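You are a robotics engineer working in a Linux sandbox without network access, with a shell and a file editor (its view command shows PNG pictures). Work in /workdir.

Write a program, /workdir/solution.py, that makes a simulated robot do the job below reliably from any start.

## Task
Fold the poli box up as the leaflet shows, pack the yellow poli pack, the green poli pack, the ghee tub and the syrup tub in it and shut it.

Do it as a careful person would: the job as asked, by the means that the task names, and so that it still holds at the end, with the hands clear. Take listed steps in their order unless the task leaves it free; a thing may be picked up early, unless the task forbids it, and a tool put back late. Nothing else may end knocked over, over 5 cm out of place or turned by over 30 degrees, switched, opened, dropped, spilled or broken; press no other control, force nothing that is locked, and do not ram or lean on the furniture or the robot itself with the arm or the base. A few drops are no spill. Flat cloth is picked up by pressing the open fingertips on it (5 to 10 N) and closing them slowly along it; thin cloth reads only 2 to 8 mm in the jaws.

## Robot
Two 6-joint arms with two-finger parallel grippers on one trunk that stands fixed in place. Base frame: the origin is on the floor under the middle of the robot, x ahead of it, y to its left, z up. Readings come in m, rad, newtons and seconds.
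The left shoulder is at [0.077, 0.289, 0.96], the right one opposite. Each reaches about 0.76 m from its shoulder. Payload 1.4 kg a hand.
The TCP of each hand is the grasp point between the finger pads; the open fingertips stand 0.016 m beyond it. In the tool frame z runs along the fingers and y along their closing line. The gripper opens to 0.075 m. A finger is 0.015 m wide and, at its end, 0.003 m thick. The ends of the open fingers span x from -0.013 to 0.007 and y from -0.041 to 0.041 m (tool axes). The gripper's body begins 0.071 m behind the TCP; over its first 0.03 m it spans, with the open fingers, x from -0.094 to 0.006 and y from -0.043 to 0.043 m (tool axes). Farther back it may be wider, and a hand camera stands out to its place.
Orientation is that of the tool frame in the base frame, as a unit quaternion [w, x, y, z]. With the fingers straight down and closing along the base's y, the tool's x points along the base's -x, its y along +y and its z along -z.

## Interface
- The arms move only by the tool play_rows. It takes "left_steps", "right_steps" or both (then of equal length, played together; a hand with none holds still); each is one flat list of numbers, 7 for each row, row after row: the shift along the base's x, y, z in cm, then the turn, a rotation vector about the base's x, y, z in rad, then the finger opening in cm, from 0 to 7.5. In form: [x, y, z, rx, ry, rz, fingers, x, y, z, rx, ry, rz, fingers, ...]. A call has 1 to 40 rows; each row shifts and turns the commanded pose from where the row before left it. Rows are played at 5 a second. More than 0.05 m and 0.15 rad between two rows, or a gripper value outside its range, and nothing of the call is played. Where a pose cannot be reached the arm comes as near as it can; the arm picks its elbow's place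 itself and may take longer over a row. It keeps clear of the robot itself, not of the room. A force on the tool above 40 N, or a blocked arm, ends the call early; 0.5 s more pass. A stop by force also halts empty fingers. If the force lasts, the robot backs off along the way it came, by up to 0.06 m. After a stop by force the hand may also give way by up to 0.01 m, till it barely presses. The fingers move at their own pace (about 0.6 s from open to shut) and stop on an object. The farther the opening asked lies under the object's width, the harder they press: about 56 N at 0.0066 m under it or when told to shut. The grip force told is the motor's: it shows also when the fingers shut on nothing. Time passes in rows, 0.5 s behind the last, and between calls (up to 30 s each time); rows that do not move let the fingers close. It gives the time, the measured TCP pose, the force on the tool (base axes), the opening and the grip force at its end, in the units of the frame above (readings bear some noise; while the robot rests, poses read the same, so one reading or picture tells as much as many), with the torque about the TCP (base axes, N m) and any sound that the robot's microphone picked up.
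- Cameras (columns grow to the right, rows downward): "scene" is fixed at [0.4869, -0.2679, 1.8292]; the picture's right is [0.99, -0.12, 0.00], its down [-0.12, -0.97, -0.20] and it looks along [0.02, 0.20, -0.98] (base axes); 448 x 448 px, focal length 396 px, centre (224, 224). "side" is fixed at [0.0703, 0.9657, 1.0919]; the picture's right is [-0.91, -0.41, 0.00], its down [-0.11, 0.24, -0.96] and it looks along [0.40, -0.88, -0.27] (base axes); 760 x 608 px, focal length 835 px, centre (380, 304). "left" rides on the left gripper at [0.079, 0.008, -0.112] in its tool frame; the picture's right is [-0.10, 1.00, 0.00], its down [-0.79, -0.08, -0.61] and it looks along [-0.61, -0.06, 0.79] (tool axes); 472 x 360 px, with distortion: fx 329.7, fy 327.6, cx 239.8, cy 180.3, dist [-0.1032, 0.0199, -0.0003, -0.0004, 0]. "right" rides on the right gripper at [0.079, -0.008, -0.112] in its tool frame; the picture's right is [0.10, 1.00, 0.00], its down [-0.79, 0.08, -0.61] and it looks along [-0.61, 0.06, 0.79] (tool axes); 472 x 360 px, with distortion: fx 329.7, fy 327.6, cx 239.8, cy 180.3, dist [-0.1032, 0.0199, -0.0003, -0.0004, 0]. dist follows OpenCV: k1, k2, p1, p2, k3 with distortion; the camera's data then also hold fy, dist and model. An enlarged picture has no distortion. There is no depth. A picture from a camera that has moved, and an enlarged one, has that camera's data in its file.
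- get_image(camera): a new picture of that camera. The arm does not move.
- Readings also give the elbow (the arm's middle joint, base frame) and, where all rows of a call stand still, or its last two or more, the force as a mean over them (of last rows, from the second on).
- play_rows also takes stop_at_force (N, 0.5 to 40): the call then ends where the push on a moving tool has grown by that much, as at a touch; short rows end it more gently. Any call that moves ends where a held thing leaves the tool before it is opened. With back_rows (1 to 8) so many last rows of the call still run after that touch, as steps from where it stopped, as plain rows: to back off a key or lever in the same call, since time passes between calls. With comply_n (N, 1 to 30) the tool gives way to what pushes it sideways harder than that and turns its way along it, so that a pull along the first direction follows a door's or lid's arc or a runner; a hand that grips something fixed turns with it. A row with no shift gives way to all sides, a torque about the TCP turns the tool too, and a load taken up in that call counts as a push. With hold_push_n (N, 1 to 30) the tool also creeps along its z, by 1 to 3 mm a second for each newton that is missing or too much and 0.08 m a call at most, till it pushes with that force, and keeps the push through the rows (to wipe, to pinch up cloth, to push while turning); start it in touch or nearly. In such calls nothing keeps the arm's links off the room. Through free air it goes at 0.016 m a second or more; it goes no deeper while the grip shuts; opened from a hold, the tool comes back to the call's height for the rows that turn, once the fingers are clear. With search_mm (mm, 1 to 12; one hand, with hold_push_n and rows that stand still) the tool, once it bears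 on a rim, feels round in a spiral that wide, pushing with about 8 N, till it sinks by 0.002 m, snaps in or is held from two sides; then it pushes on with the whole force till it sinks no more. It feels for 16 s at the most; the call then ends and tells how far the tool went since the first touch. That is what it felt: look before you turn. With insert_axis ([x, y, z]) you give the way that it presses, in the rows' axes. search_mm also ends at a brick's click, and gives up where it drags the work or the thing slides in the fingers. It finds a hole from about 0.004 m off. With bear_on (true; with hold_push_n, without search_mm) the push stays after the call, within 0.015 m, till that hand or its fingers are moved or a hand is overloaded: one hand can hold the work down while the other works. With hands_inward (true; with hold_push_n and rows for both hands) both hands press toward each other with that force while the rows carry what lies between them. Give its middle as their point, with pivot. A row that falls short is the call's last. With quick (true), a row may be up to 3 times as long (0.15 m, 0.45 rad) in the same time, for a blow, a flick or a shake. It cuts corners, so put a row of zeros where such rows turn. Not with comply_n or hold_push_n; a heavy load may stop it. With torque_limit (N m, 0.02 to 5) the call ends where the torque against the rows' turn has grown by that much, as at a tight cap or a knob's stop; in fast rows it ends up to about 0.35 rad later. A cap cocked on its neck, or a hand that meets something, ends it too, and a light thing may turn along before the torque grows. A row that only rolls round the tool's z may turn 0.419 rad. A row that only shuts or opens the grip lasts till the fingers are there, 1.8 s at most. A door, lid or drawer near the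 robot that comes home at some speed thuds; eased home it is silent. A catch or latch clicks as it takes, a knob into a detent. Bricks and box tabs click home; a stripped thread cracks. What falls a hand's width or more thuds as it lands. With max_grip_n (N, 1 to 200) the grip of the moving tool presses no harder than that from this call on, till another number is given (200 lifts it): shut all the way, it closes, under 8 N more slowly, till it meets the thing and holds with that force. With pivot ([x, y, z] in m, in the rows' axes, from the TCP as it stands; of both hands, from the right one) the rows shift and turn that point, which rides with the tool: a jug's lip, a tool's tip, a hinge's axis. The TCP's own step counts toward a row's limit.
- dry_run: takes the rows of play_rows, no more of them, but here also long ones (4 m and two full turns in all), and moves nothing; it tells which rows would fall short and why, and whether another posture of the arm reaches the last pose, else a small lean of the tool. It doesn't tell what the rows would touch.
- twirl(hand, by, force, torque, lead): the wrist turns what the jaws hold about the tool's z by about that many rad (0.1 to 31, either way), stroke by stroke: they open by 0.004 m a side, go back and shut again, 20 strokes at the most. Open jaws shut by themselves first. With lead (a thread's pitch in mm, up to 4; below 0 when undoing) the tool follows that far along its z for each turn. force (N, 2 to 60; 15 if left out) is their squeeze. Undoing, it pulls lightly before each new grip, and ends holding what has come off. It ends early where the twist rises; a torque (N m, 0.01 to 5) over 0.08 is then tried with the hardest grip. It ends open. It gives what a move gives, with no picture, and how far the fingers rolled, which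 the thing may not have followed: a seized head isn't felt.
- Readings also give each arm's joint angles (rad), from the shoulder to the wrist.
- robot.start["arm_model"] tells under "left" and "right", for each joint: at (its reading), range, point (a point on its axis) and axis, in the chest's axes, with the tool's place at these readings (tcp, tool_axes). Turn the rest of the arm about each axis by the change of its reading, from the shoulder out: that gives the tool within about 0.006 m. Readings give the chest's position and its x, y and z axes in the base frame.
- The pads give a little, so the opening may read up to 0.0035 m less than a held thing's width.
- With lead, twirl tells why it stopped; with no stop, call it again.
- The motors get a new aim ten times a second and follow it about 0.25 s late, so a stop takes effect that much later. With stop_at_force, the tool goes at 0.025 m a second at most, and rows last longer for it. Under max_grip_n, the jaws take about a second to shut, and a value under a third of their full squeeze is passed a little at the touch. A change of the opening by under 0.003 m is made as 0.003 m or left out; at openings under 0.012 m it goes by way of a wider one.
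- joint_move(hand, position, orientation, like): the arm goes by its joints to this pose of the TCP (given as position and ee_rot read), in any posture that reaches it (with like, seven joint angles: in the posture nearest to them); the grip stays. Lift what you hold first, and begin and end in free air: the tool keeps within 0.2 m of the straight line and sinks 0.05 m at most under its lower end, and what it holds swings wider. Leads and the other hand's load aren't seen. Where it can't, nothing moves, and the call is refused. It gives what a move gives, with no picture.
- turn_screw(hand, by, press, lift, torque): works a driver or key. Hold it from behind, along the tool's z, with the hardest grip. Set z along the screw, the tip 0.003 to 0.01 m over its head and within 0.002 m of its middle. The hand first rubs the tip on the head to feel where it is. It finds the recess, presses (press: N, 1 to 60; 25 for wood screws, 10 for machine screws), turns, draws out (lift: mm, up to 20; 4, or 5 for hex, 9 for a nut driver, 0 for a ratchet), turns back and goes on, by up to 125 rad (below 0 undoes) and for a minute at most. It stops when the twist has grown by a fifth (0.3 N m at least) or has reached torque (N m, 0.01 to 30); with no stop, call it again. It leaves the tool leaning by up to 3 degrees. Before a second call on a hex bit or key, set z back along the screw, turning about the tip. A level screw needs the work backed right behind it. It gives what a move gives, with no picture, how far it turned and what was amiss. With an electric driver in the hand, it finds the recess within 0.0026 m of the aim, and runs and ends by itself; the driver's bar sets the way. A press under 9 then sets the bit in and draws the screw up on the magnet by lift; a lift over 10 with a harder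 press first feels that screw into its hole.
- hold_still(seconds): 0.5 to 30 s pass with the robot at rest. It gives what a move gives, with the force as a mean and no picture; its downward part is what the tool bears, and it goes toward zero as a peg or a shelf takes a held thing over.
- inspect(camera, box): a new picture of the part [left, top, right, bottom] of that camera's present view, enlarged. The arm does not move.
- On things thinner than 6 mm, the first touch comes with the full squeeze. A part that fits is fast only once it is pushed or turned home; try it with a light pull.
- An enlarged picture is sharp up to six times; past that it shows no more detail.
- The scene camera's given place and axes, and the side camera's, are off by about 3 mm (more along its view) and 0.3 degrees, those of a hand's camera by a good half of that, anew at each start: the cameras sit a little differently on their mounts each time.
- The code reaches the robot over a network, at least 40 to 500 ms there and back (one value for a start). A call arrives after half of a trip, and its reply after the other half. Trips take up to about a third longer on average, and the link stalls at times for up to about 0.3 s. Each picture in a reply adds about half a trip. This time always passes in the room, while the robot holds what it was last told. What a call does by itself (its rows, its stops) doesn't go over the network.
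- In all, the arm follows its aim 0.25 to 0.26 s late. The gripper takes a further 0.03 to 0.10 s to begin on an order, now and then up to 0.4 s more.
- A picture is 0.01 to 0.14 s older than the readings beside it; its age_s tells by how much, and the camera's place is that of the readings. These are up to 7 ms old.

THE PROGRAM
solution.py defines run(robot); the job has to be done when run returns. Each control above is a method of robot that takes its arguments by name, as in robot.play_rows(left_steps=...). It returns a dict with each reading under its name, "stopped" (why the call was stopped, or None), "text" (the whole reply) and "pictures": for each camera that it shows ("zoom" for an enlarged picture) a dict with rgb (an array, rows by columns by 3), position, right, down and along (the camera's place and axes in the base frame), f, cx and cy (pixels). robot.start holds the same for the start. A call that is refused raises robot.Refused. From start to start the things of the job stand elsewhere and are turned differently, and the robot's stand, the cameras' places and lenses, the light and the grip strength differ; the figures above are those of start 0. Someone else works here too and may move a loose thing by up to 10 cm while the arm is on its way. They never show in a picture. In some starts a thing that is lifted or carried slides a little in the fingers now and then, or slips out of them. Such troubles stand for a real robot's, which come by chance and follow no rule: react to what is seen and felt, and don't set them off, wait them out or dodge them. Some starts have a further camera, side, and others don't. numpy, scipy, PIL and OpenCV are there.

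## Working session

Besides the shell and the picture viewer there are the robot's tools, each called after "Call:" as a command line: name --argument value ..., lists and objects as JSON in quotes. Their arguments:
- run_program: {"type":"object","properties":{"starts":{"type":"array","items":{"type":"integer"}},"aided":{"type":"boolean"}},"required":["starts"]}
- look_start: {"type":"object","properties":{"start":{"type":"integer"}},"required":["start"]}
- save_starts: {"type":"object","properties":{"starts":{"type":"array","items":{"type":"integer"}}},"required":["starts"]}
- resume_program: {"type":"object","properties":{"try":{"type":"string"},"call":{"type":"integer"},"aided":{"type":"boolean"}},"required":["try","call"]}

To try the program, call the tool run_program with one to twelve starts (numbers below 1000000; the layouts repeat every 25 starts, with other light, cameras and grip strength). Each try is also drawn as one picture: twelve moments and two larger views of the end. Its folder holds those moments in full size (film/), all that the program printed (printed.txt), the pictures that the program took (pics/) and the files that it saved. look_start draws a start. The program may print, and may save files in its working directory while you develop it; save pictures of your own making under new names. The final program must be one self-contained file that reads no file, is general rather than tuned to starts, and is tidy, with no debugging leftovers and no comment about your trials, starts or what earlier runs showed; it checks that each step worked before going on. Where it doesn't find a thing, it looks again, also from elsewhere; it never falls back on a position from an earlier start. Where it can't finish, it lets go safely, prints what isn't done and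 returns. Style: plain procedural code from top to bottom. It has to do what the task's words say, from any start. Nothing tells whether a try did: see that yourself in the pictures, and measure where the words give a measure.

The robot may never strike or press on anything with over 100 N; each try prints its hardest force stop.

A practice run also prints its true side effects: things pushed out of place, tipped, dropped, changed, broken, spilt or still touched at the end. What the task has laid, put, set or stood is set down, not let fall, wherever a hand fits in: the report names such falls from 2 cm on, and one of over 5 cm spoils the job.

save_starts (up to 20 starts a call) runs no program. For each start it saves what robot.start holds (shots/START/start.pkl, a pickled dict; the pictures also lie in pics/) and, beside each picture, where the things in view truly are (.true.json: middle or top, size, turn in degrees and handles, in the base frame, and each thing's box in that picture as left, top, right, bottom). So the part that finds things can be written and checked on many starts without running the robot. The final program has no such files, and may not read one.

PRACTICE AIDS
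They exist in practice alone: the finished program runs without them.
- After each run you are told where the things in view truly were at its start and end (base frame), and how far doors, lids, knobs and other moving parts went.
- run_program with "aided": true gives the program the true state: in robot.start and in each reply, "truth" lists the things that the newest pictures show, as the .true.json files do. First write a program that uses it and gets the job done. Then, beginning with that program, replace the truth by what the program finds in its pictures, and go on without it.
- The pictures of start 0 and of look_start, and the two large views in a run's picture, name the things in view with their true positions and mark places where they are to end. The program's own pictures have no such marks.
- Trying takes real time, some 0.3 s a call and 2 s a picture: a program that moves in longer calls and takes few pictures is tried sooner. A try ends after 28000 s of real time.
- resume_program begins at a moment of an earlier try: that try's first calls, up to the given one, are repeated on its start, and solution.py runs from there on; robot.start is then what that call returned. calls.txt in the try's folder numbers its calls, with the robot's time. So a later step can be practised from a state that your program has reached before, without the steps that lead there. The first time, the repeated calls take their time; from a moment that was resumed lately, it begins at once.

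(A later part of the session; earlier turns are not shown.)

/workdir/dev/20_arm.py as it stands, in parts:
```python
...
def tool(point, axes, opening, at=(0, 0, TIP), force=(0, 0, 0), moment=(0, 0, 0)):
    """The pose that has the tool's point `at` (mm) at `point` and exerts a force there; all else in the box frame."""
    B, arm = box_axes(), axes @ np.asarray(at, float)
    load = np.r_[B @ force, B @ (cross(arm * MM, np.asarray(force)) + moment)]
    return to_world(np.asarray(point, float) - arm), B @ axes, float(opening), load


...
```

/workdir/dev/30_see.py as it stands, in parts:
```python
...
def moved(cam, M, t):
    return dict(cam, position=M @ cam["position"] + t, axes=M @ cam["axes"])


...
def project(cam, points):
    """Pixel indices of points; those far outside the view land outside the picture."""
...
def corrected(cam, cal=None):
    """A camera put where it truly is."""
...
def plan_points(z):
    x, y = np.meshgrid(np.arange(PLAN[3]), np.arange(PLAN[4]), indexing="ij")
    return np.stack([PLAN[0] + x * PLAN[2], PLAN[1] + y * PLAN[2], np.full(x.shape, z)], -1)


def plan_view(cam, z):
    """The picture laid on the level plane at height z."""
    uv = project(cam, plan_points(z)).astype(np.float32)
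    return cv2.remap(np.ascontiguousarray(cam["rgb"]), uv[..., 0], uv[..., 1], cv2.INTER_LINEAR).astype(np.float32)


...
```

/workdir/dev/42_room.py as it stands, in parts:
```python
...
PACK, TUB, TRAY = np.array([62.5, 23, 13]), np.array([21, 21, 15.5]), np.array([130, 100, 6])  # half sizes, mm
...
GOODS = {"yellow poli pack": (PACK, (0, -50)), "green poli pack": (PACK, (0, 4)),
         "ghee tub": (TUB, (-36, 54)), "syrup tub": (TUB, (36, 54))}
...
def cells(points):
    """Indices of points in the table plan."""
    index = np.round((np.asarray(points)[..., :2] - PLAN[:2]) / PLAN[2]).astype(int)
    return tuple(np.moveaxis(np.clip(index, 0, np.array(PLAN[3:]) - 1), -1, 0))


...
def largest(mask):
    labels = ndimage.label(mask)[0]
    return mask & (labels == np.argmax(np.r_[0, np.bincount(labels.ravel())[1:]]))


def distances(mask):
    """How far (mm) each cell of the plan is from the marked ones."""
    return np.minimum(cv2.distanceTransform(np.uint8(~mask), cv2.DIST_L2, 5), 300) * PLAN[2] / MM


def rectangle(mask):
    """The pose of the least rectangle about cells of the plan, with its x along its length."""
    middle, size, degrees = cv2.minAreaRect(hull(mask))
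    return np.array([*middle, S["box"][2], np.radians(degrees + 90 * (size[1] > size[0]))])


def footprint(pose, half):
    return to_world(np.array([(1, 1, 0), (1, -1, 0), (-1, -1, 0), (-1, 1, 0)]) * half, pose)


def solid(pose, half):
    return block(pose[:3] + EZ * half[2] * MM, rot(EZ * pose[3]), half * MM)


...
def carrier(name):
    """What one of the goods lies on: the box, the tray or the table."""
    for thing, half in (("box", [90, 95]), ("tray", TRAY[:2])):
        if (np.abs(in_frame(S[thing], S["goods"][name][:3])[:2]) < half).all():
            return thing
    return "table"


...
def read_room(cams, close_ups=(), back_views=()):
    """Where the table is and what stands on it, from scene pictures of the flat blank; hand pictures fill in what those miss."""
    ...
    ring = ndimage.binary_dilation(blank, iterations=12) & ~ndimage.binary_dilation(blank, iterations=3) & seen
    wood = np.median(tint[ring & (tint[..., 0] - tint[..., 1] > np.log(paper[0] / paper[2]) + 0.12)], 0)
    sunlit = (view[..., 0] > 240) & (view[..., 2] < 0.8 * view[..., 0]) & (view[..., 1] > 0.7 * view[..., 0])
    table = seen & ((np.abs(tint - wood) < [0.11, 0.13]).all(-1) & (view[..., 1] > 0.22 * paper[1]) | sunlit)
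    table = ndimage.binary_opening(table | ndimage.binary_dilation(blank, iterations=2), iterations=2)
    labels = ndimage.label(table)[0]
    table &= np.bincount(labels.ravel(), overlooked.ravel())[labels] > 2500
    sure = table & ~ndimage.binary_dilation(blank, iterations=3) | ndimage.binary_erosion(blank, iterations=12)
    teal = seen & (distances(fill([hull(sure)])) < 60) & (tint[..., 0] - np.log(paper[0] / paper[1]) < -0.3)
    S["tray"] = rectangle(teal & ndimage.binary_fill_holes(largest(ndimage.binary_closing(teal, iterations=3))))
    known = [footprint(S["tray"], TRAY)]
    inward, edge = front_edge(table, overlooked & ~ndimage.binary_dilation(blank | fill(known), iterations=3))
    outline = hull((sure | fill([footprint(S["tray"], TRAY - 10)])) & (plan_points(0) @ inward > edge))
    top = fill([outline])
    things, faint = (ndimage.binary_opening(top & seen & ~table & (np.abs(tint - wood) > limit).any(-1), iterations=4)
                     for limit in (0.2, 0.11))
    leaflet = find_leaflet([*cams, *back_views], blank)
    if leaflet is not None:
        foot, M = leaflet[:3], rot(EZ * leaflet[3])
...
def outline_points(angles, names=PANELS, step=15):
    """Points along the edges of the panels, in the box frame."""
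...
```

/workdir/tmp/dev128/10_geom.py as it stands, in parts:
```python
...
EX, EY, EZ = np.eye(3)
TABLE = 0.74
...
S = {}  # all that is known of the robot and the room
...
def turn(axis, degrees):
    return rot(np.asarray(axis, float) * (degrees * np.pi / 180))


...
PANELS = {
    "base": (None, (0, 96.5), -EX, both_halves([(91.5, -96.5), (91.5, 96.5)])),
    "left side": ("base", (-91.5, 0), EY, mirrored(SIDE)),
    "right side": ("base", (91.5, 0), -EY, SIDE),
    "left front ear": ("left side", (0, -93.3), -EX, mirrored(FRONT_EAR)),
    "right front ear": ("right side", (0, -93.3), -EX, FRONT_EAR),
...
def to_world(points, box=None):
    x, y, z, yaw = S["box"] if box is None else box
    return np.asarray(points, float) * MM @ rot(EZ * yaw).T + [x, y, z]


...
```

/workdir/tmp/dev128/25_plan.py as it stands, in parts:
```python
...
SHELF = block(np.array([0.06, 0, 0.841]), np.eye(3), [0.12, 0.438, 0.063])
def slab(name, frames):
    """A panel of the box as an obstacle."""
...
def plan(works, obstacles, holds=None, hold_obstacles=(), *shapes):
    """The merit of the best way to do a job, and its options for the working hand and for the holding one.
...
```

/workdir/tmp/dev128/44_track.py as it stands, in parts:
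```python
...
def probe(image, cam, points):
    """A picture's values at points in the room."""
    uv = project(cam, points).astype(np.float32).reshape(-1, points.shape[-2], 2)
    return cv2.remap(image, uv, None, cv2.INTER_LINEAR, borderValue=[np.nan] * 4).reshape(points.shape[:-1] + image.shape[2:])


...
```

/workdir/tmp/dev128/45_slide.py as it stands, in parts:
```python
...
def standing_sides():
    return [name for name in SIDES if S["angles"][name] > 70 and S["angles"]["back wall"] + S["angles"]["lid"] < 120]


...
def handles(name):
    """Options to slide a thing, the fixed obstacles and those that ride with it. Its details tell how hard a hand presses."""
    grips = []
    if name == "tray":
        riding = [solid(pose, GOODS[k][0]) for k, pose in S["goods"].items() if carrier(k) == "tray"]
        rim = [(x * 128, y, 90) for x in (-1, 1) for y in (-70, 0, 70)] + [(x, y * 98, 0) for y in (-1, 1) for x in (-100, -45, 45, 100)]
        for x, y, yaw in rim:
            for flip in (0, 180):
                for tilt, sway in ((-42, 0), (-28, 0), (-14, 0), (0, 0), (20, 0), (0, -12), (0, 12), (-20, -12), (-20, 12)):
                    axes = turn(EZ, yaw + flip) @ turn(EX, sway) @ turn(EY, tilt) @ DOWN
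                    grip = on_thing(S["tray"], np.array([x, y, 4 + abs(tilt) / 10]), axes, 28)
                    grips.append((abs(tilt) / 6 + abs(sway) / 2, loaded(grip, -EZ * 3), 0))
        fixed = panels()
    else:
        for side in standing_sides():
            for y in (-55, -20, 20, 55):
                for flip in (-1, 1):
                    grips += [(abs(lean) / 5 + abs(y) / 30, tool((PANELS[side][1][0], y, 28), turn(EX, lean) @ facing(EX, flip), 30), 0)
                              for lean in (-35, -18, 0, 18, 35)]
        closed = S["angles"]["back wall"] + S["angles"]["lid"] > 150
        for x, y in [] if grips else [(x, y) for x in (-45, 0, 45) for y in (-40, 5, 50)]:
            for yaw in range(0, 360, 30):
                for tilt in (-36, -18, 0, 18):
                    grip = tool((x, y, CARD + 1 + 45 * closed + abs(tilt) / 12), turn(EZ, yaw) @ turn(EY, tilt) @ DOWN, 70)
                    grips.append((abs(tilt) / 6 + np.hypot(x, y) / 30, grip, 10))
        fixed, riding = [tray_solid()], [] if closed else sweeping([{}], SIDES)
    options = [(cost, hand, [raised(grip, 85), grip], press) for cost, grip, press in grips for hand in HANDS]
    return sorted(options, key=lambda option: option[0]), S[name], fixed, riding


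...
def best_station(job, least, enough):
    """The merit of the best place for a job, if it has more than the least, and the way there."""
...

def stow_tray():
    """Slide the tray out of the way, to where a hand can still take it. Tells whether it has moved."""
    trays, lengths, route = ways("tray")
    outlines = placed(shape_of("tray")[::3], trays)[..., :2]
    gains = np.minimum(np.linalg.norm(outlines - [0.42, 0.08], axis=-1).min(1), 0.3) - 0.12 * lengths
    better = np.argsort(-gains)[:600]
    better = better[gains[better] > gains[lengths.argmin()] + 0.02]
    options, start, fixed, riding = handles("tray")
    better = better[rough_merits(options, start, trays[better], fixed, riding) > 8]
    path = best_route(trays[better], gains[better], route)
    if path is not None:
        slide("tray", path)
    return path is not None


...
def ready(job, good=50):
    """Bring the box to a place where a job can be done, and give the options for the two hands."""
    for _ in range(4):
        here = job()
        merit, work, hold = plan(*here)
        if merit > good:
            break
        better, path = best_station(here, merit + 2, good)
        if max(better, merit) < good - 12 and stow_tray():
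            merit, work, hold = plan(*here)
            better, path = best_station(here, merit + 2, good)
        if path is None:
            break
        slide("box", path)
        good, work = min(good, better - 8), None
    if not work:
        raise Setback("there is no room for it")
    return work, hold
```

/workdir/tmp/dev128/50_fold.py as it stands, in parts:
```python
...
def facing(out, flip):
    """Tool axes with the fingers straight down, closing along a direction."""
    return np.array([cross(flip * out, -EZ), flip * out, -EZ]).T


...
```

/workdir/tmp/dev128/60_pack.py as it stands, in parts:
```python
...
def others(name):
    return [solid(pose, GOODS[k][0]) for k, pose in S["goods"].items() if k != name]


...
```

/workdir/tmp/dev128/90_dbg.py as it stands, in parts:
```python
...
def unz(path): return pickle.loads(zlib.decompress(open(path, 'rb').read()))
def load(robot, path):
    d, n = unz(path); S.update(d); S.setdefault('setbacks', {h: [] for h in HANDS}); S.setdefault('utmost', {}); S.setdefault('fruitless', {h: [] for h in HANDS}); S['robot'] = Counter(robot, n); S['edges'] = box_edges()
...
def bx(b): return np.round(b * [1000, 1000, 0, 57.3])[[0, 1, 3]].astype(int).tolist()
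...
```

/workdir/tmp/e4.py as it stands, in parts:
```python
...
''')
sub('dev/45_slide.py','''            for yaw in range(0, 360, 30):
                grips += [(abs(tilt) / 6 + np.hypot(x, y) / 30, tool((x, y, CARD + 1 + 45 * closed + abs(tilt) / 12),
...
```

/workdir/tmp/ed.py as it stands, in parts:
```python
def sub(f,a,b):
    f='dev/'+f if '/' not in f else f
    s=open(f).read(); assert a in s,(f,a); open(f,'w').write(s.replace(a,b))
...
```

```bash
cd /workdir; cat dev/50_fold.py; cat dev/90_dbg.py; cat tmp/rp.py; cat tmp/env.py; cat tmp/SUM
```

```text
# ---------------------------------------------------------------- folding

TORQUE = 1.6  # what a crease needs to go on folding, N mm for each mm of its length
OVERFOLD = 152.0  # folded this far, a crease comes back to about a right angle


def springs_back_to(angle):
    return max(0.0, 0.62 * (angle - 13))


def on_panel(name, point, angle=None):
    """Where a point of the flat blank is now, or would be with its panel at this angle."""
    point = np.asarray(point, float)
    while name != "base":
        parent, hinge, axis, _ = PANELS[name]
        hinge = np.array([*hinge, CARD / 2])
        point = turn(axis, S["angles"][name] if angle is None else angle) @ (point - hinge) + hinge
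        name, angle = parent, None
    return point


def facing(out, flip):
    """Tool axes with the fingers straight down, closing along a direction."""
    return np.array([cross(flip * out, -EZ), flip * out, -EZ]).T


def pad_corner(axes, side, opening):
    """The lowest corner of a finger's pad, in the tool frame."""
    return np.array([np.clip(-60 * axes[2, 0], -6.3, 6.3), side * opening / 2, TIP])


def holds_at(places, press, push=(0, 0, 0)):
    """A function that gives the options for pressing the blank on the table with shut fingers, at places (cost, x, y)."""
    tilts = ((0, 0), (15, -15), (15, 15), (22, 0), (32, -15), (32, 15), (35, 0), (46, 0))
    costs, heights, leans = (np.array(column) for column in zip(*(
        (tilt / 12 + abs(sway) / 15 + abs(roll) / 60, CARD + 2 + tilt / 15, turn(EY, -tilt) @ turn(EX, sway) @ turn(EZ, roll) @ DOWN)
        for tilt, sway in tilts for roll in (-90, -45, 0, 45, 90))))

    def options():
        found, force = [], box_axes() @ push - EZ * press
        for hand in HANDS:
            for cost, x, y in places:
                axes = turn(EZ, heading(hand, to_world([x, y, 0]))) @ leans
                arms = axes[:, :, 2] * TIP * MM
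                loads = np.c_[force + 0 * arms, cross(arms, force)]
                poses = zip(to_world([x, y, 0]) + np.outer(heights * MM, EZ) - arms, axes, 0 * costs, loads)
                found += [(cost + more, hand, [pose], (press, 0.65, 0)) for more, pose in zip(costs, poses)]
        return found

    return options


def take_hold(hold):
    _, hand, (pose,), (press, *_) = hold
    loose = (*pose[:3], NO_LOAD)
    travel(hand, displaced(loose, EZ * 0.012), 90, "box")
    move(hand, loose, loaded(pose, -EZ * press), step=4)


def loaded(pose, force):
    """The pose with a force (base frame) at the fingertips."""
    return (*pose[:3], np.r_[force, np.cross(pose[1][:, 2] * TIP * MM, force)])


def work(hand, poses, hold, step=5.0):
    """Move one hand while the other holds the blank down and against its push."""
    path, last = [], S["aim"][hand]
    for pose in poses:
        path += line(last, pose, step)
        last = pose
    held = [loaded(hold[2][0], -hold[3][1] * pose[3][:3] * [1, 1, 0] - EZ * hold[3][0]) for pose in path]
    play({hand: path, hold[1]: held})


def pinch_and_turn(hand, strokes, hold, dwell=0.0):
    come, fold, back, go = strokes
    if hold:
        take_hold(hold)
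    travel(hand, come[0], 80, None if hold else "box")
    move(hand, come[1], step=8)
    play({hand: [come[2]] * 4})
    if not 0.8 < gap(hand) < 7:
        raise Setback("the pinch missed")
    move(hand, *fold, step=10)
    if dwell:
        S["reply"] = S["robot"].hold_still(seconds=dwell)
    move(hand, *back, step=10)
    play({hand: [go[0]] * 3})
    move(hand, go[1], step=12)


def roll_and_hold(hand, strokes, hold):
    """A crease that is held folded for a while springs back less."""
    pinch_and_turn(hand, strokes, hold, 5.0)


def attempt(job, action, expected, good=50):
    """Do a job once, get the hands clear, and see how near the panels have come to the angles that are expected."""
    chosen = []
    try:
        (_, hand, _, strokes), hold = chosen = ready(job, good)
        action(hand, strokes, hold)
        park(hand)
        park(other(hand))
    except Setback as reason:
        blame(*chosen)
        recover(reason)
    look_at("box", expected)


def handiest(names, least, job):
    """One after the other, the panel that is easiest to work on of those that do not yet rest at the least angle.

    With each near miss, a little less will do.
    """
    failures, misses = dict.fromkeys(names, 0), dict.fromkeys(names, 0)
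    for _ in range(4 * len(names) + 6):
        left = [name for name in names if S["angles"][name] < least - 2 * min(4, misses[name])]
        if not left:
            return
        name = max(left, key=lambda name: (-failures[name], plan(*job(name))[0])) if left[1:] else left[0]
        before = S["angles"][name]
        yield name
        failures[name] += S["angles"][name] < before + 15
        misses[name] += S["angles"][name] > least - 10
    raise Trouble("the " + left[0] + " will not stay folded")


import pickle, time, zlib, sys, traceback
np.set_printoptions(precision=1, suppress=True, linewidth=200)
DBG = dict(q=None, truth=[], T={}, n=0, t0=time.time(), keep=True)
class Counter:
    def __init__(s, r, n=0): s.r = r; s.n = n; s.start = getattr(r, "start", None); s.Refused = getattr(r, "Refused", None)
    def __getattr__(s, k):
        def f(**kw):
            s.n += 1
            s.last = getattr(s.r, k)(**kw)
            odd = [l for l in s.last['text'].split('\n') if l and not l.startswith(('left_', 'right_', 'chest', 't:', 'left joints', 'right joints', 'stops so far', 'head pan'))]
            if odd and k in ('play_rows', 'hold_still', 'joint_move'):
                print('   >>', s.n, '/'.join(f.name for f in traceback.extract_stack()[-3:-7:-1]), [l[:150] for l in odd])
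            if s.last.get('pictures'): DBG['truth'] = s.last.get('truth', [])
            return s.last
        return f
def slim(): return {k: v for k, v in S.items() if k != 'robot'}
def save(tag):
    if DBG['keep']: open(f'state_{S["robot"].n}.pkz', 'wb').write(zlib.compress(pickle.dumps((slim(), S['robot'].n)), 1))
    print('@%d %s t=%.0f real=%.0f' % (S['robot'].n, tag, S['reply'].get('t', 0), time.time() - DBG['t0']))
def unz(path): return pickle.loads(zlib.decompress(open(path, 'rb').read()))
def load(robot, path):
    d, n = unz(path); S.update(d); S.setdefault('setbacks', {h: [] for h in HANDS}); S.setdefault('utmost', {}); S.setdefault('fruitless', {h: [] for h in HANDS}); S['robot'] = Counter(robot, n); S['edges'] = box_edges()
AB = lambda n: ''.join(w[0] for w in n.split()).upper()
def ang(A=None): return ' '.join('%s=%.0f' % (AB(k), v) for k, v in (A or S['angles']).items() if abs(v) > .5)
def desc(o):
    if o is None: return None
    p, R = o[2][min(1, len(o[2]) - 1)][:2]; q = inverse(o[1], p, R)[0]
    return '%s c%.0f %s t%d r%d' % (o[1][0], o[0], to_box(p + R[:, 2] * .016).round().astype(int).tolist(), np.degrees(np.arccos(-R[2, 2])), np.degrees(q[5]))
def lag(h):
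    p, R = true_pose(h)[:2]; a = S['aim'][h]; B = box_axes()
    return 'lag %s %+.0fd F %s' % (((p + R[:, 2] * .016 - a[0] - a[1][:, 2] * .016) @ B / MM).round().astype(int), np.degrees(rotvec(R @ a[1].T) @ B[:, 0]), (felt(h)[:3] @ B).round().astype(int))
def bx(b): return np.round(b * [1000, 1000, 0, 57.3])[[0, 1, 3]].astype(int).tolist()
def side(at=(0, 0, 40), size=0.3):
    if 'side' not in S['robot'].start['pictures'] and 'side' not in S: return
    c = camera_of(S.setdefault('side', S['robot'].start['pictures'].get('side'))); P = to_world(at); u = project(c, P); s = size / 2 * c['f'] / ((P - c['position']) @ c['axes'][:, 2])
    H, W = c['rgb'].shape[:2]; s = min(s, H / 2 - 1); u = np.clip(u, s, [W - s, H - s])
    return S['robot'].inspect(camera='side', box=[int(u[0] - s), int(u[1] - s), int(u[0] + s), int(u[1] + s)])
def wrap(name):
    def deco(f):
        old = globals()[name]
        def g(*a, **k): return f(old, *a, **k)
        g.__name__ = name; globals()[name] = g
    return deco
@wrap('track_box')
def _(f, *a): DBG['q'] = f(*a); return DBG['q']
@wrap('locate')
def _(f, *a): r = f(*a); DBG['q'] = r[1]; return r
@wrap('fit_blank')
def _(f, *a): r = f(*a); print('%.2f' % r[2], end=' '); return r
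@wrap('solve_calibration')
def _(f):
    r = f()
    if len(r) > 9: DBG['miss'] = np.round(r).astype(int).tolist()
    return r
@wrap('calibrate')
def _(f, *a): r = f(*a); print('\ncal', r, DBG.get('miss'), bx(S['box']), 'z %.1f' % (S['box'][2] * 1000)); return r
@wrap('measure')
def _(f, name, cam, reach, spin, expected={}):
    start, A = place_of(name).copy(), dict(S['angles']); small = {k: pickle.loads(pickle.dumps(S[k])) for k in ('box', 'angles', 'goods', 'tray', 'paper', 'room', 'cal', 'feet')}
    t = time.process_time(); ok = f(name, cam, reach, spin, expected); T = DBG['truth']; p = place_of(name)
    if DBG['keep']: open(f'm_{S["robot"].n}_{AB(name)}.pkz', 'wb').write(zlib.compress(pickle.dumps((small, name, cam, reach, spin, expected, T)), 1))
    s = '    see %s #%d%s%s q%.2f %s d%s' % (AB(name) if name in GOODS else name, S['robot'].n, ' ' + cam['hand'] if 'hand' in cam else '', ' WIDE' * (reach > .1), DBG['q'], '' if ok else 'NO', bx(p - start))
    own = [t for t in T if t['name'] == ('poli box' if name == 'box' else 'poli pack' if 'pack' in name else name)]
    if own:
        t = min(own, key=lambda t: np.linalg.norm(t['centre'][:2] - p[:2])); e = p - np.r_[t['centre'], np.radians(t['yaw'])]
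        e[3] = (e[3] + np.pi / 2) % np.pi - np.pi / 2; s += ' err%s' % bx(e) + (' tilt%d' % t['tilt'] if t.get('tilt') else '')
    if name == 'box':
        now = {t['name'][9:]: t['now'] for t in T if 'now' in t}
        s += ' ' + ' '.join('%s=%.0f%s' % (AB(k), v, '(%.0f)' % now[k] if k in now else '') for k, v in S['angles'].items() if k in expected or abs(v - A[k]) > 3 or abs(v - now.get(k, v)) > 4)
    print(s); return ok
@wrap('ready')
def _(f, *a): t = time.process_time(); w, h = f(*a); print('  ready', bx(S['box']), 'merit %.0f' % DBG['m'], desc(w), desc(h), 'cpu %.0f' % (time.process_time() - t)); return w, h
@wrap('plan')
def _(f, *a): r = f(*a); DBG['m'] = r[0]; return r
@wrap('attempt')
def _(f, job, action, expected, *a): print(action.__name__, ang(expected) if expected else ''); f(job, action, expected, *a); save('done')
@wrap('slide')
def _(f, name, path): print('  slide', name, bx(S[name]), '->', None if path is None else bx(path[-1])); f(name, path)
@wrap('pack_one')
def _(f, name, pick, place): print('pack', name, desc(pick), desc(place), pick[3], place[3]); f(name, pick, place)
for _k, _f in list(STEPS.items()):
    def _g(_f=_f, _k=_k): print('==', _k); globals()[_f.__name__](); save('stage ' + _k)
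    STEPS[_k] = _g
_run = run
@wrap('move')
def _(f, hand, *a, **k):
    if DBG['keep'] and sys._getframe(2).f_code.co_name == 'drag' and len(a) > 2 and a[0][3].any():
        f(hand, *a[:-2], **k); print('      drag', lag(hand)); a = a[-2:]
    f(hand, *a, **k)
@wrap('play')
def _(f, paths, *a, **k):
    f(paths, *a, **k)
    if sys._getframe(2).f_code.co_name == 'drag' and sys._getframe(2).f_locals.get('way') is None: print('      pinch gap %.1f' % gap(list(paths)[0]), desc(sys._getframe(2).f_locals['option']))
@wrap('work')
def _(f, hand, *a): f(hand, *a); print('      work', lag(hand)) if 'sent' in S and DBG['keep'] else 0
def run(robot):
    sys.stdout = open('log.txt', 'w', buffering=1)
    try: _run(Counter(robot))
    except Exception: traceback.print_exc(file=sys.stdout)
    print('END', S['robot'].n, 'real %.0f' % (time.time() - DBG['t0']), ang())
def resume(robot, path, first, last=None):
    sys.stdout = open('log.txt', 'w', buffering=1)
    load(robot, path); names = list(STEPS)
    try:
        for k in names[first:last]: STEPS[k]()
        if last is None: let_go(); tray_home()
    except Exception: traceback.print_exc(file=sys.stdout)
    print('END', S['robot'].n, ang())
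def peek(tag, *hands):
    r = S['reply']; now = {}
    for h in hands:
        T = S['robot'].get_image(camera=h).get('truth', []); now.update({t['name'][9:]: t['now'] for t in T if 'now' in t})
        b = [t for t in T if t['name'] == 'poli box']
        if b: now['box'] = (to_box(np.array(b[0]['centre'])).round().astype(int).tolist(), round((b[0]['yaw'] - np.degrees(S['box'][3]) + 90) % 180 - 90), b[0].get('tilt', 0))
    print('  peek', tag, '#%d' % S['robot'].n, ' '.join('%s gap %.1f f %.0f %s' % (h[0], gap(h), r[h + '_finger_force'], lag(h)) for h in hands), '|', ' '.join('%s=%s' % (AB(k), round(v) if k != 'box' else v) for k, v in now.items()))
import sys
exec(open('/workdir/tmp/env.py').read())
import re
def plot(tag, cam):
    im=plan_view(cam,TABLE).clip(0,255).astype(np.uint8)
    im[S['clutter']<1]=im[S['clutter']<1]//2+np.uint8([127,0,0])
    im[(S['top']<4)&(S['top']>0)]=(0,255,0)
    P=plan_points(TABLE+0.01)
    for k,(A,b) in S['room'].items():
        m=(P@A.T-b).max(-1)<0
        if k=='leaflet': m=np.any([(plan_points(TABLE+z)@A.T-b).max(-1)<0 for z in (.005,.05,.1,.2)],0)
        im[m]=im[m]//2+np.uint8([0,0,127])
    for p in to_world(outline_points(S['angles'],step=5)): im[cells(p)]=(255,255,0)
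    for p in np.vstack([np.linspace(a,b,60) for a,b in zip(footprint(S['tray'],TRAY),np.roll(footprint(S['tray'],TRAY),1,0))]): im[cells(p)]=(0,255,255)
    im=np.ascontiguousarray(im[::-1,::-1]); cv2.putText(im,tag,(5,15),0,.5,(255,255,255),1); return im
if __name__=='__main__':
    ims=[]
    for a in sys.argv[1:]:
        r,n=(a.split(':')+[None])[:2]; r='runs/'+r
        st=re.findall(r'@(\d+) ',open(r+'/log.txt').read()); n=n or st[-1]
        load(None,f'{r}/state_{n}.pkz'); ims.append(plot(a,corrected(S['scene'])))
    ims+=[0*ims[0]]*(-len(ims)%3)
    cv2.imwrite('tmp/a.png',np.vstack([np.hstack(ims[i:i+3]) for i in range(0,len(ims),3)])[...,::-1])
import pickle,sys,glob,json,time,os
os.chdir('/workdir'); sys.path.insert(0,'tmp')
for f in sorted(glob.glob('dev/[1-9]?_*.py')): exec(compile(open(f).read(),f,'exec'))
class Fake:
    def __init__(s,i): s.start=pickle.load(open(f'shots/{i}/start.pkl','rb'))
def things(i): return json.load(open(glob.glob(f'shots/{i}/pics/*scene.true.json')[0]))['things']
def true_box(i):
    b=[t for t in things(i) if t['name']=='poli box'][0]; return np.array([*b['centre'][:2],.74,np.radians(b['yaw'])])
#!/bin/bash
for r in "$@"; do echo "$(basename $r): $(grep -E '^(setback|while|tight|Stopped|Not tid|Traceback)' $r/log.txt | sed -E 's/stopped in row [0-9]+ //; s/; the commanded.*//; s/\(the readings.*//; s/the force on the tool passed its limit at//; s/setback: //' | cut -c1-40 | sort | uniq -c | tr -s ' ' | tr '\n' ';') $(grep -E '^[a-z_]+ [A-Z]+=|^pack ' $r/log.txt | awk '{print $1}' | uniq -c | awk '{printf "%s%s ", substr($2,1,4), $1}') $(tail -1 $r/log.txt | grep -o ' BW.*')"; done | cut -c1-260
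```

```bash
cd /workdir; grep -n 'clutter\|"room"' dev/[1-8]*.py | cut -c1-200; sed -n '/^def assess/,/^def rank/p' dev/25_plan.py; sed -n '/^def plan(/,/^def [a-z_]*(/p' dev/25_plan.py; sed -n '/^def viewpoints/,/^def [a-z_]*(/p' dev/*.py; sed -n '/^def plan_view/,/^def [a-z_]*(/p' dev/*.py; grep -n '^PLAN\|^SIDES\|^CARD' dev/[1-8]*.py; cat tmp/ed.py
```

```text
dev/25_plan.py:97:            np.maximum(S["clutter"][index] * MM - RADII, height - 0.11).min(-1), distance(sent, SHELF) - 0.012]
dev/25_plan.py:98:    gaps += [distance(middles, solid) for solid in (SHELF, *S["room"].values(), *solids)]
dev/25_plan.py:182:    solids = [SHELF, *S["room"].values(), *(panels() if "box" in S else [])]
dev/42_room.py:160:        S["room"]["leaflet"] = np.vstack([A, face]), np.r_[b, face @ foot + 0.005]
dev/42_room.py:168:    S["clutter"], S["top"], S["inward"] = distances(things | trunk), distances(~top), inward
dev/42_room.py:170:        S["room"][hand] = -way[None], np.array([-max(S["feet"][hand][0] @ way + 0.2, (outline @ way[:2]).max())])
dev/42_room.py:226:    gaps = [floor[cells(world[:, points[:, 2] < 45])].min(1), S["clutter"][cells(world[:, points[:, 2] < 120])].min(1),
dev/42_room.py:228:    gaps += [(A @ world.swapaxes(1, 2) - b[:, None]).max(1).min(1) / MM for A, b in (SHELF, *S["room"].values())]
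dev/44_track.py:100:    solids = [SHELF, *S["room"].values(), *others(None), *(slab(name, frames) for name in PANELS)]
def assess(hand, p, R, opening, load, solids):
    """For paths of equal length: the least clearance (mm), and the balls as they stand and as they are commanded."""
    q, room = inverse(hand, p, R)
    loaded_q = q + (jacobian(hand, q) @ load[..., None])[..., 0] / STIFFNESS
    command = loaded_q - S["cal"][hand][:6]
    room = np.minimum(room, joint_room(hand, command))
    middles, sent = balls(hand, q, opening), balls(hand, command, opening, AS_READ)
    height, index = middles[..., 2] - RADII - TABLE, cells(middles)
    own = np.sqrt(squares(middles[..., UPPER + 1:, :], middles[..., FRONT_BALLS, :]).min(-2))
    gaps = [(room - 0.03) * 0.25, (room > 0.03) - 0.5, 2 * (MOST_GIVE - np.linalg.norm(forward(hand, loaded_q)[0] - p, axis=-1)),
            np.delete(height, TIP_BALLS, -1).min(-1) + 0.012, (own - RADII[FRONT_BALLS]).min(-1) - 0.05,
            np.where(height < 0.012, 2 * S["top"][index] * MM - 0.016, 1).min(-1),
            np.maximum(S["clutter"][index] * MM - RADII, height - 0.11).min(-1), distance(sent, SHELF) - 0.012]
    gaps += [distance(middles, solid) for solid in (SHELF, *S["room"].values(), *solids)]
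    return np.min([g.min(1) for g in gaps], 0) / MM, np.stack([middles, sent], 2).reshape(len(p), -1, len(RADII), 3)


def apart(one, many):
    """The least distance (mm) between the balls of one path and those of each of many paths."""
    a, b = (np.float32(middles[..., BIG_BALLS, :] - [0.4, 0, TABLE]) for middles in (one, many))
    d = np.sqrt(np.abs(squares(a, b.reshape(-1, 3)).min(0))) - RADII[BIG_BALLS, None].astype(np.float32)
    return (d.min(0).reshape(b.shape[:-1]) - RADII[BIG_BALLS]).min((1, 2)) / MM


def rank(options, solids, least=0, enough=20):
def plan(works, obstacles, holds=None, hold_obstacles=(), *shapes):
    """The merit of the best way to do a job, and its options for the working hand and for the holding one.

    A job is the options and obstacles for the working hand, a function that gives the options for the holding
    hand, that hand's obstacles, and then the shapes through which the box passes.
    """
    ranked = rank(works, [*obstacles, tray_solid()])
    if not ranked or (elbow_room("box", S["box"][None], swept(shapes), None, shapes) if shapes else footing("box", S["box"][None])) < 3:
        return -np.inf, None, None
    return choose(ranked, rank(holds(), [*hold_obstacles, tray_solid()])) if holds else (ranked[0][0] + 50, ranked[0][1], None)


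def standing(hand):
def viewpoints(hand, thing, distances, count, scatter):
    """Poses, differing in all joints, from which a hand's camera looks at a thing."""
    rng, poses = np.random.default_rng(0), []
    solids = [tray_solid(), *panels()]
    for _ in range(1500):
        target = to_world(rng.uniform([-90, -130, 0], [90, 60, 0]) * scatter, thing)
        R = (turn(EZ, heading(hand, target)) @ turn(EY, rng.uniform(-50, 15)) @ turn(EX, rng.uniform(-35, 35))
             @ turn(EZ, rng.uniform(-90, 90)) @ DOWN)
        look = R @ unit([-0.4, 0, 0.9])
        eye = target - look * rng.uniform(*distances)
        pose = eye - R @ CAMERA * MM, R, 75.0, NO_LOAD
        if look[2] > -0.7 or eye[0] < 0.23 or pose[0][0] < 0.25 or pose[0][2] < TABLE + 0.085:
            continue
        q, room = inverse(hand, *pose[:2])
        if room > 0.05 and abs(q[5]) < 1.7 and abs(q[3]) < 1.4 and q[2] > 0.45 and rank([(0, hand, [pose], None)], solids, least=20):
            poses.append((q, pose))
        if len(poses) == 50:
            break
    chosen = poses[:1]
    while len(chosen) < min(count, len(poses)):
        chosen.append(max(poses, key=lambda a: min(np.linalg.norm((a[0] - b[0]) * [2, 2, 1, 2, 2, 1]) for b in chosen)))
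    return [pose for _, pose in sorted(chosen, key=lambda a: a[0][5])]


def calibrate(overview):
def plan_view(cam, z):
    """The picture laid on the level plane at height z."""
    uv = project(cam, plan_points(z)).astype(np.float32)
    return cv2.remap(np.ascontiguousarray(cam["rgb"]), uv[..., 0], uv[..., 1], cv2.INTER_LINEAR).astype(np.float32)


def find_blank(cam, table):
dev/10_geom.py:59:CARD = 3.0
dev/10_geom.py:93:SIDES, WINGS = ("left side", "right side"), ("left lid wing", "right lid wing")
dev/30_see.py:100:PLAN = (0.0, -0.8, 0.003, 334, 534)  # the table plan: x and y of its corner, m a cell, cells along x and y
def sub(f,a,b):
    f='dev/'+f if '/' not in f else f
    s=open(f).read(); assert a in s,(f,a); open(f,'w').write(s.replace(a,b))
def block(f,start,end,new):
    f='dev/'+f if '/' not in f else f
    s=open(f).read(); i=s.index(start); j=s.index(end,i+1) if end else len(s); open(f,'w').write(s[:i]+new+s[j:])
```

```bash
cd /workdir; cat > tmp/e1.py <<'EOF'
exec(open('tmp/ed.py').read())
sub('44_track.py','''    solids = [SHELF, *S["room"].values(), *others(None), *(slab(name, frames) for name in PANELS)]
''','''    solids = [SHELF, S["room"].get("leaflet", SHELF), *others(None), *(slab(name, frames) for name in PANELS)]
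''')
sub('44_track.py','''    uv = project(cam, points).astype(np.float32).reshape(-1, points.shape[-2], 2)
    return cv2.remap(image, uv, None, cv2.INTER_LINEAR, borderValue=[np.nan] * 4).reshape(points.shape[:-1] + image.shape[2:])
''','''    shape = points.shape[:-1] + image.shape[2:]
    if not points.size:
        return np.zeros(shape)
    uv = project(cam, points).astype(np.float32).reshape(-1, points.shape[-2], 2)
    return cv2.remap(image, uv, None, cv2.INTER_LINEAR, borderValue=[np.nan] * 4).reshape(shape)
''')
sub('42_room.py','''(tint[..., 0] - np.log(paper[0] / paper[1]) < -0.3)
    S["tray"] = rectangle(teal & ndimage.binary_fill_holes(largest(ndimage.binary_closing(teal, iterations=3))))
''','''(tint[..., 0] < min(wood[0] - 0.38, np.log(paper[0] / paper[1]) - 0.2))
    S["tray"] = rectangle(teal & ndimage.binary_fill_holes(largest(ndimage.binary_closing(teal, iterations=3))))
''')
sub('42_room.py','''    S["clutter"], S["top"], S["inward"] = distances(things | trunk), distances(~top), inward
''','''    framed = plan_view(dict(cams[0], rgb=np.ones(cams[0]["hidden"].shape, np.float32)), TABLE) > 0.99
    unseen = ~framed & ~seen & unknown & (plan_points(0) @ inward > edge)
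    S["clutter"], S["top"], S["inward"] = distances(things | trunk | unseen), distances(~top), inward
''')
sub('45_slide.py','''def stow_tray():
    """Slide the tray out of the way, to where a hand can still take it. Tells whether it has moved."""''','''def stow_tray(least):
    """Slide the tray out of the way, to where a hand can still take it with the least merit. Tells whether it has moved."""''')
sub('45_slide.py','fixed, riding) > 8]','fixed, riding) > least]')
sub('45_slide.py','''        if max(better, merit) < good - 12 and stow_tray():
            merit, work, hold = plan(*here)
            better, path = best_station(here, merit + 2, good)
''','''        for poor, least in ((good - 12, 8), (-50, 0)):
            if max(better, merit) < poor and stow_tray(least):
                merit, work, hold = plan(*here)
                better, path = best_station(here, merit + 2, good)
''')
sub('45_slide.py','''        for side in standing_sides():
            for y in (-55, -20, 20, 55):
                for flip in (-1, 1):
                    grips += [(abs(lean) / 5 + abs(y) / 30, tool((PANELS[side][1][0], y, 28), turn(EX, lean) @ facing(EX, flip), 30), 0)
                              for lean in (-35, -18, 0, 18, 35)]
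''','''        load = [solid(pose, GOODS[k][0]) for k, pose in S["goods"].items() if carrier(k) == "box"]
        for side in standing_sides():
            for y in (-55, -20, 20, 55):
                tips = np.array([PANELS[side][1][0], y, 34 if load else 28])
                tight = any((A @ to_world(tips * [1, 1, 0.5]) - b).max() < 0.022 for A, b, *_ in load)
                grips += [(abs(lean) / 5 + abs(y) / 30 + 12 * tight, tool(tips, turn(EX, lean) @ facing(EX, flip), 24 if load else 30), 0)
                          for flip in (-1, 1) for lean in (-35, -18, 0, 18, 35)]
''')
EOF
python3 tmp/e1.py; sed -n '/^def block/,/^def [a-z_]*(/p' dev/2*.py dev/1*.py; sed -n 59,100p dev/10_geom.py; sed -n '/^def scene_picture/,/^def [a-z_]*(/p' dev/30_see.py; ls runs | grep -E '^12[148]_' | tr '\n' ' '
```

```text
def block(centre, axes, half):
    A = np.vstack([axes.T, -axes.T])
    return A, A @ centre + np.r_[half, half]


SHELF = block(np.array([0.06, 0, 0.841]), np.eye(3), [0.12, 0.438, 0.063])


def slab(name, frames):
CARD = 3.0


def mirrored(points):
    return [(-x, y) for x, y in points[::-1]]


def both_halves(points):
    return points + mirrored(points)


SIDE = [(91.5, -94), (139.6, -94), (139.6, 94), (91.5, 94)]
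FRONT_EAR = [(94.8, -93.3), (94.8, -153), (127.5, -153), (137.7, -133), (137.7, -93.3)]
BACK_EAR = [(137.7, 93.3), (137.7, 128.5), (127.5, 148.3), (94.8, 148.3), (94.8, 93.3)]
WING = [(87, 151), (95, 153), (103, 158.5), (111, 167), (119, 179.5), (127, 195), (127, 305.4), (87, 321)]
# name: parent, point on the crease, axis of folding, outline (anticlockwise)
PANELS = {
    "base": (None, (0, 96.5), -EX, both_halves([(91.5, -96.5), (91.5, 96.5)])),
    "left side": ("base", (-91.5, 0), EY, mirrored(SIDE)),
    "right side": ("base", (91.5, 0), -EY, SIDE),
    "left front ear": ("left side", (0, -93.3), -EX, mirrored(FRONT_EAR)),
    "right front ear": ("right side", (0, -93.3), -EX, FRONT_EAR),
    "left back ear": ("left side", (0, 93.3), EX, mirrored(BACK_EAR)),
    "right back ear": ("right side", (0, 93.3), EX, BACK_EAR),
    "front wall": ("base", (0, -96.5), -EX, both_halves([(92.9, -144.5), (92.9, -96.5)])),
    "wall top": ("front wall", (0, -144.5), -EX, both_halves([(88.6, -151.5), (89, -144.5)])),
    "inner wall": ("wall top", (0, -151.5), -EX, both_halves(
        [(32.5, -198), (34, -201), (66, -201), (67.5, -198), (85.8, -198), (88.6, -151.5)])),
    "back wall": ("base", (0, 96.5), EX, both_halves([(91.5, 96.5), (91.5, 144.6)])),
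    "lid": ("back wall", (0, 144.6), EX, both_halves([(87, 144.6), (87, 327.6)])),
    "left lid wing": ("lid", (-87, 0), EY, mirrored(WING)),
    "right lid wing": ("lid", (87, 0), -EY, WING),
    "lid flap": ("lid", (0, 327.6), EX, both_halves([(82, 327.6), (70.6, 367.5)])),
}
SIDES, WINGS = ("left side", "right side"), ("left lid wing", "right lid wing")
EARS = [name for name in PANELS if name.endswith("ear")]
FRONT = ("front wall", "wall top", "inner wall")
SLOTS = [[(x - 18.5, -92.7), (x - 18.5, -88), (x + 18.5, -88), (x + 18.5, -92.7)] for x in (-50.5, 50.5)]


def panel_frames(angles):
    """For each panel (R, t), which takes its points from the flat blank to the folded box."""
def scene_picture(points=None):
    """A picture of the scene camera, enlarged to the given points."""
    if points is None:
        cam = camera_of(S["robot"].get_image(camera="scene")["pictures"]["scene"])
    else:
        uv = project(S["scene"], points)
        size = S["scene"]["rgb"].shape[0]
        half = int(np.clip((uv.max(0) - uv.min(0)).max() / 2 + 6, size / 12, size / 2))
        u, v = np.clip((uv.max(0) + uv.min(0)) / 2, half, size - half).astype(int).tolist()
        reply = S["robot"].inspect(camera="scene", box=[u - half, v - half, u + half, v + half])
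        cam = camera_of(reply["pictures"]["zoom"])
    return dict(cam, hidden=robot_mask(cam))


def slopes(cam, blur=0.8):
121_start1000 121_start1001 121_start1002 121_start1003 121_start1004 121_start1005 121_start1006 121_start1007 121_start1008 121_start1009 121_start1010 121_start1011 124_start1012 124_start1013 124_start1014 124_start1015 124_start1016 124_start1017 124_start1018 124_start1019 124_start1020 124_start1021 124_start1022 124_start1023 128_start1024 128_start1025 128_start1026 128_start1027 128_start1028 128_start1029 128_start1030 128_start1031 128_start1032 128_start1033 128_start1034 128_start1035 
```

```bash
cd /workdir; cat > tmp/rr2.py <<'EOF'
import sys,re
exec(open('/workdir/tmp/rp.py').read().split("if __name__")[0])
ims=[]
for r in sorted(glob.glob('runs/12[148]_*')):
    L=open(r+'/log.txt').read(); n=re.findall(r'@(\d+) stage look',L)
    if not n: continue
    S.clear(); load(None,f'{r}/state_{n[0]}.pkz'); home=S['home'].copy(); old=S['clutter'].copy(); top=S['top'].copy()
    cam=corrected(S['scene']); S['room']={}
    read_room([cam])
    e=S['tray']-home; e[3]=(e[3]+np.pi/2)%np.pi-np.pi/2
    framed = plan_view(dict(cam, rgb=np.ones(cam["hidden"].shape, np.float32)), TABLE) > 0.99
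    un=~framed&(S['clutter']<1); d=distances(un)
    blank=d[cells(to_world(outline_points(S['angles'],step=5)))].min(); tr=d[cells(footprint(home,TRAY))].min()
    worst=999
    for m in re.findall(r'@(\d+) ',L):
        s,_=unz(f'{r}/state_{m}.pkz'); P=outline_points(s['angles'],step=10); worst=min(worst,d[cells(to_world(P[P[:,2]<120],s['box']))].min())
    print(r[5:],bx(e),'blank %d tray %d worst %d'%(blank,tr,worst))
EOF
OMP_NUM_THREADS=1 python3 tmp/rr2.py
```

```text
121_start1000 [1, 0, 0] blank 376 tray 420 worst 373
121_start1001 [2, -4, 0] blank 135 tray 316 worst 106
121_start1002 [2, 0, 0] blank 39 tray 531 worst 39
121_start1003 [2, 0, 0] blank 89 tray 364 worst 69
121_start1004 [-10, -2, -1] blank 85 tray 88 worst 85
121_start1005 [7, -1, 0] blank 900 tray 900 worst 900
121_start1006 [2, -2, 0] blank 98 tray 144 worst 28
121_start1007 [3, -2, 0] blank 124 tray 53 worst 0
121_start1008 [-1, -3, 0] blank 115 tray 218 worst 68
121_start1009 [4, 1, 0] blank 58 tray 118 worst 47
121_start1010 [-1, -2, 0] blank 123 tray 209 worst 123
121_start1011 [3, -1, 0] blank 274 tray 654 worst 138
124_start1012 [-2, -1, 0] blank 95 tray 162 worst 95
124_start1013 [6, 0, 0] blank 900 tray 900 worst 900
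124_start1014 [1, 2, 0] blank 175 tray 233 worst 176
124_start1015 [4, 1, -1] blank 150 tray 116 worst 60
124_start1016 [2, 1, 0] blank 351 tray 193 worst 342
124_start1017 [3, 0, 0] blank 0 tray 144 worst 0
124_start1018 [-2, -5, 0] blank 50 tray 158 worst 50
124_start1019 [3, 0, 0] blank 30 tray 166 worst 26
124_start1020 [1, -4, 0] blank 150 tray 439 worst 121
124_start1021 [3, 0, 0] blank 31 tray 83 worst 0
124_start1022 [3, 1, 0] blank 62 tray 127 worst 52
124_start1023 [7, 0, 0] blank 900 tray 900 worst 900
128_start1024 [5, -1, 0] blank 285 tray 876 worst 285
128_start1025 [2, 0, 0] blank 289 tray 269 worst 221
128_start1026 [-2, -3, 0] blank 101 tray 79 worst 66
128_start1027 [2, 0, 0] blank 0 tray 184 worst 0
128_start1028 [1, 2, 0] blank 419 tray 167 worst 386
128_start1029 [-6, -2, 0] blank 83 tray 97 worst 83
128_start1030 [2, 0, 0] blank 0 tray 131 worst 0
128_start1031 [3, 2, 0] blank 191 tray 161 worst 182
128_start1032 [1, -2, 0] blank 62 tray 48 worst 0
128_start1033 [-1, -19, 0] blank 61 tray 320 worst 61
128_start1034 [2, 0, 0] blank 86 tray 179 worst 0
128_start1035 [-2, -2, 0] blank 101 tray 163 worst 101
```

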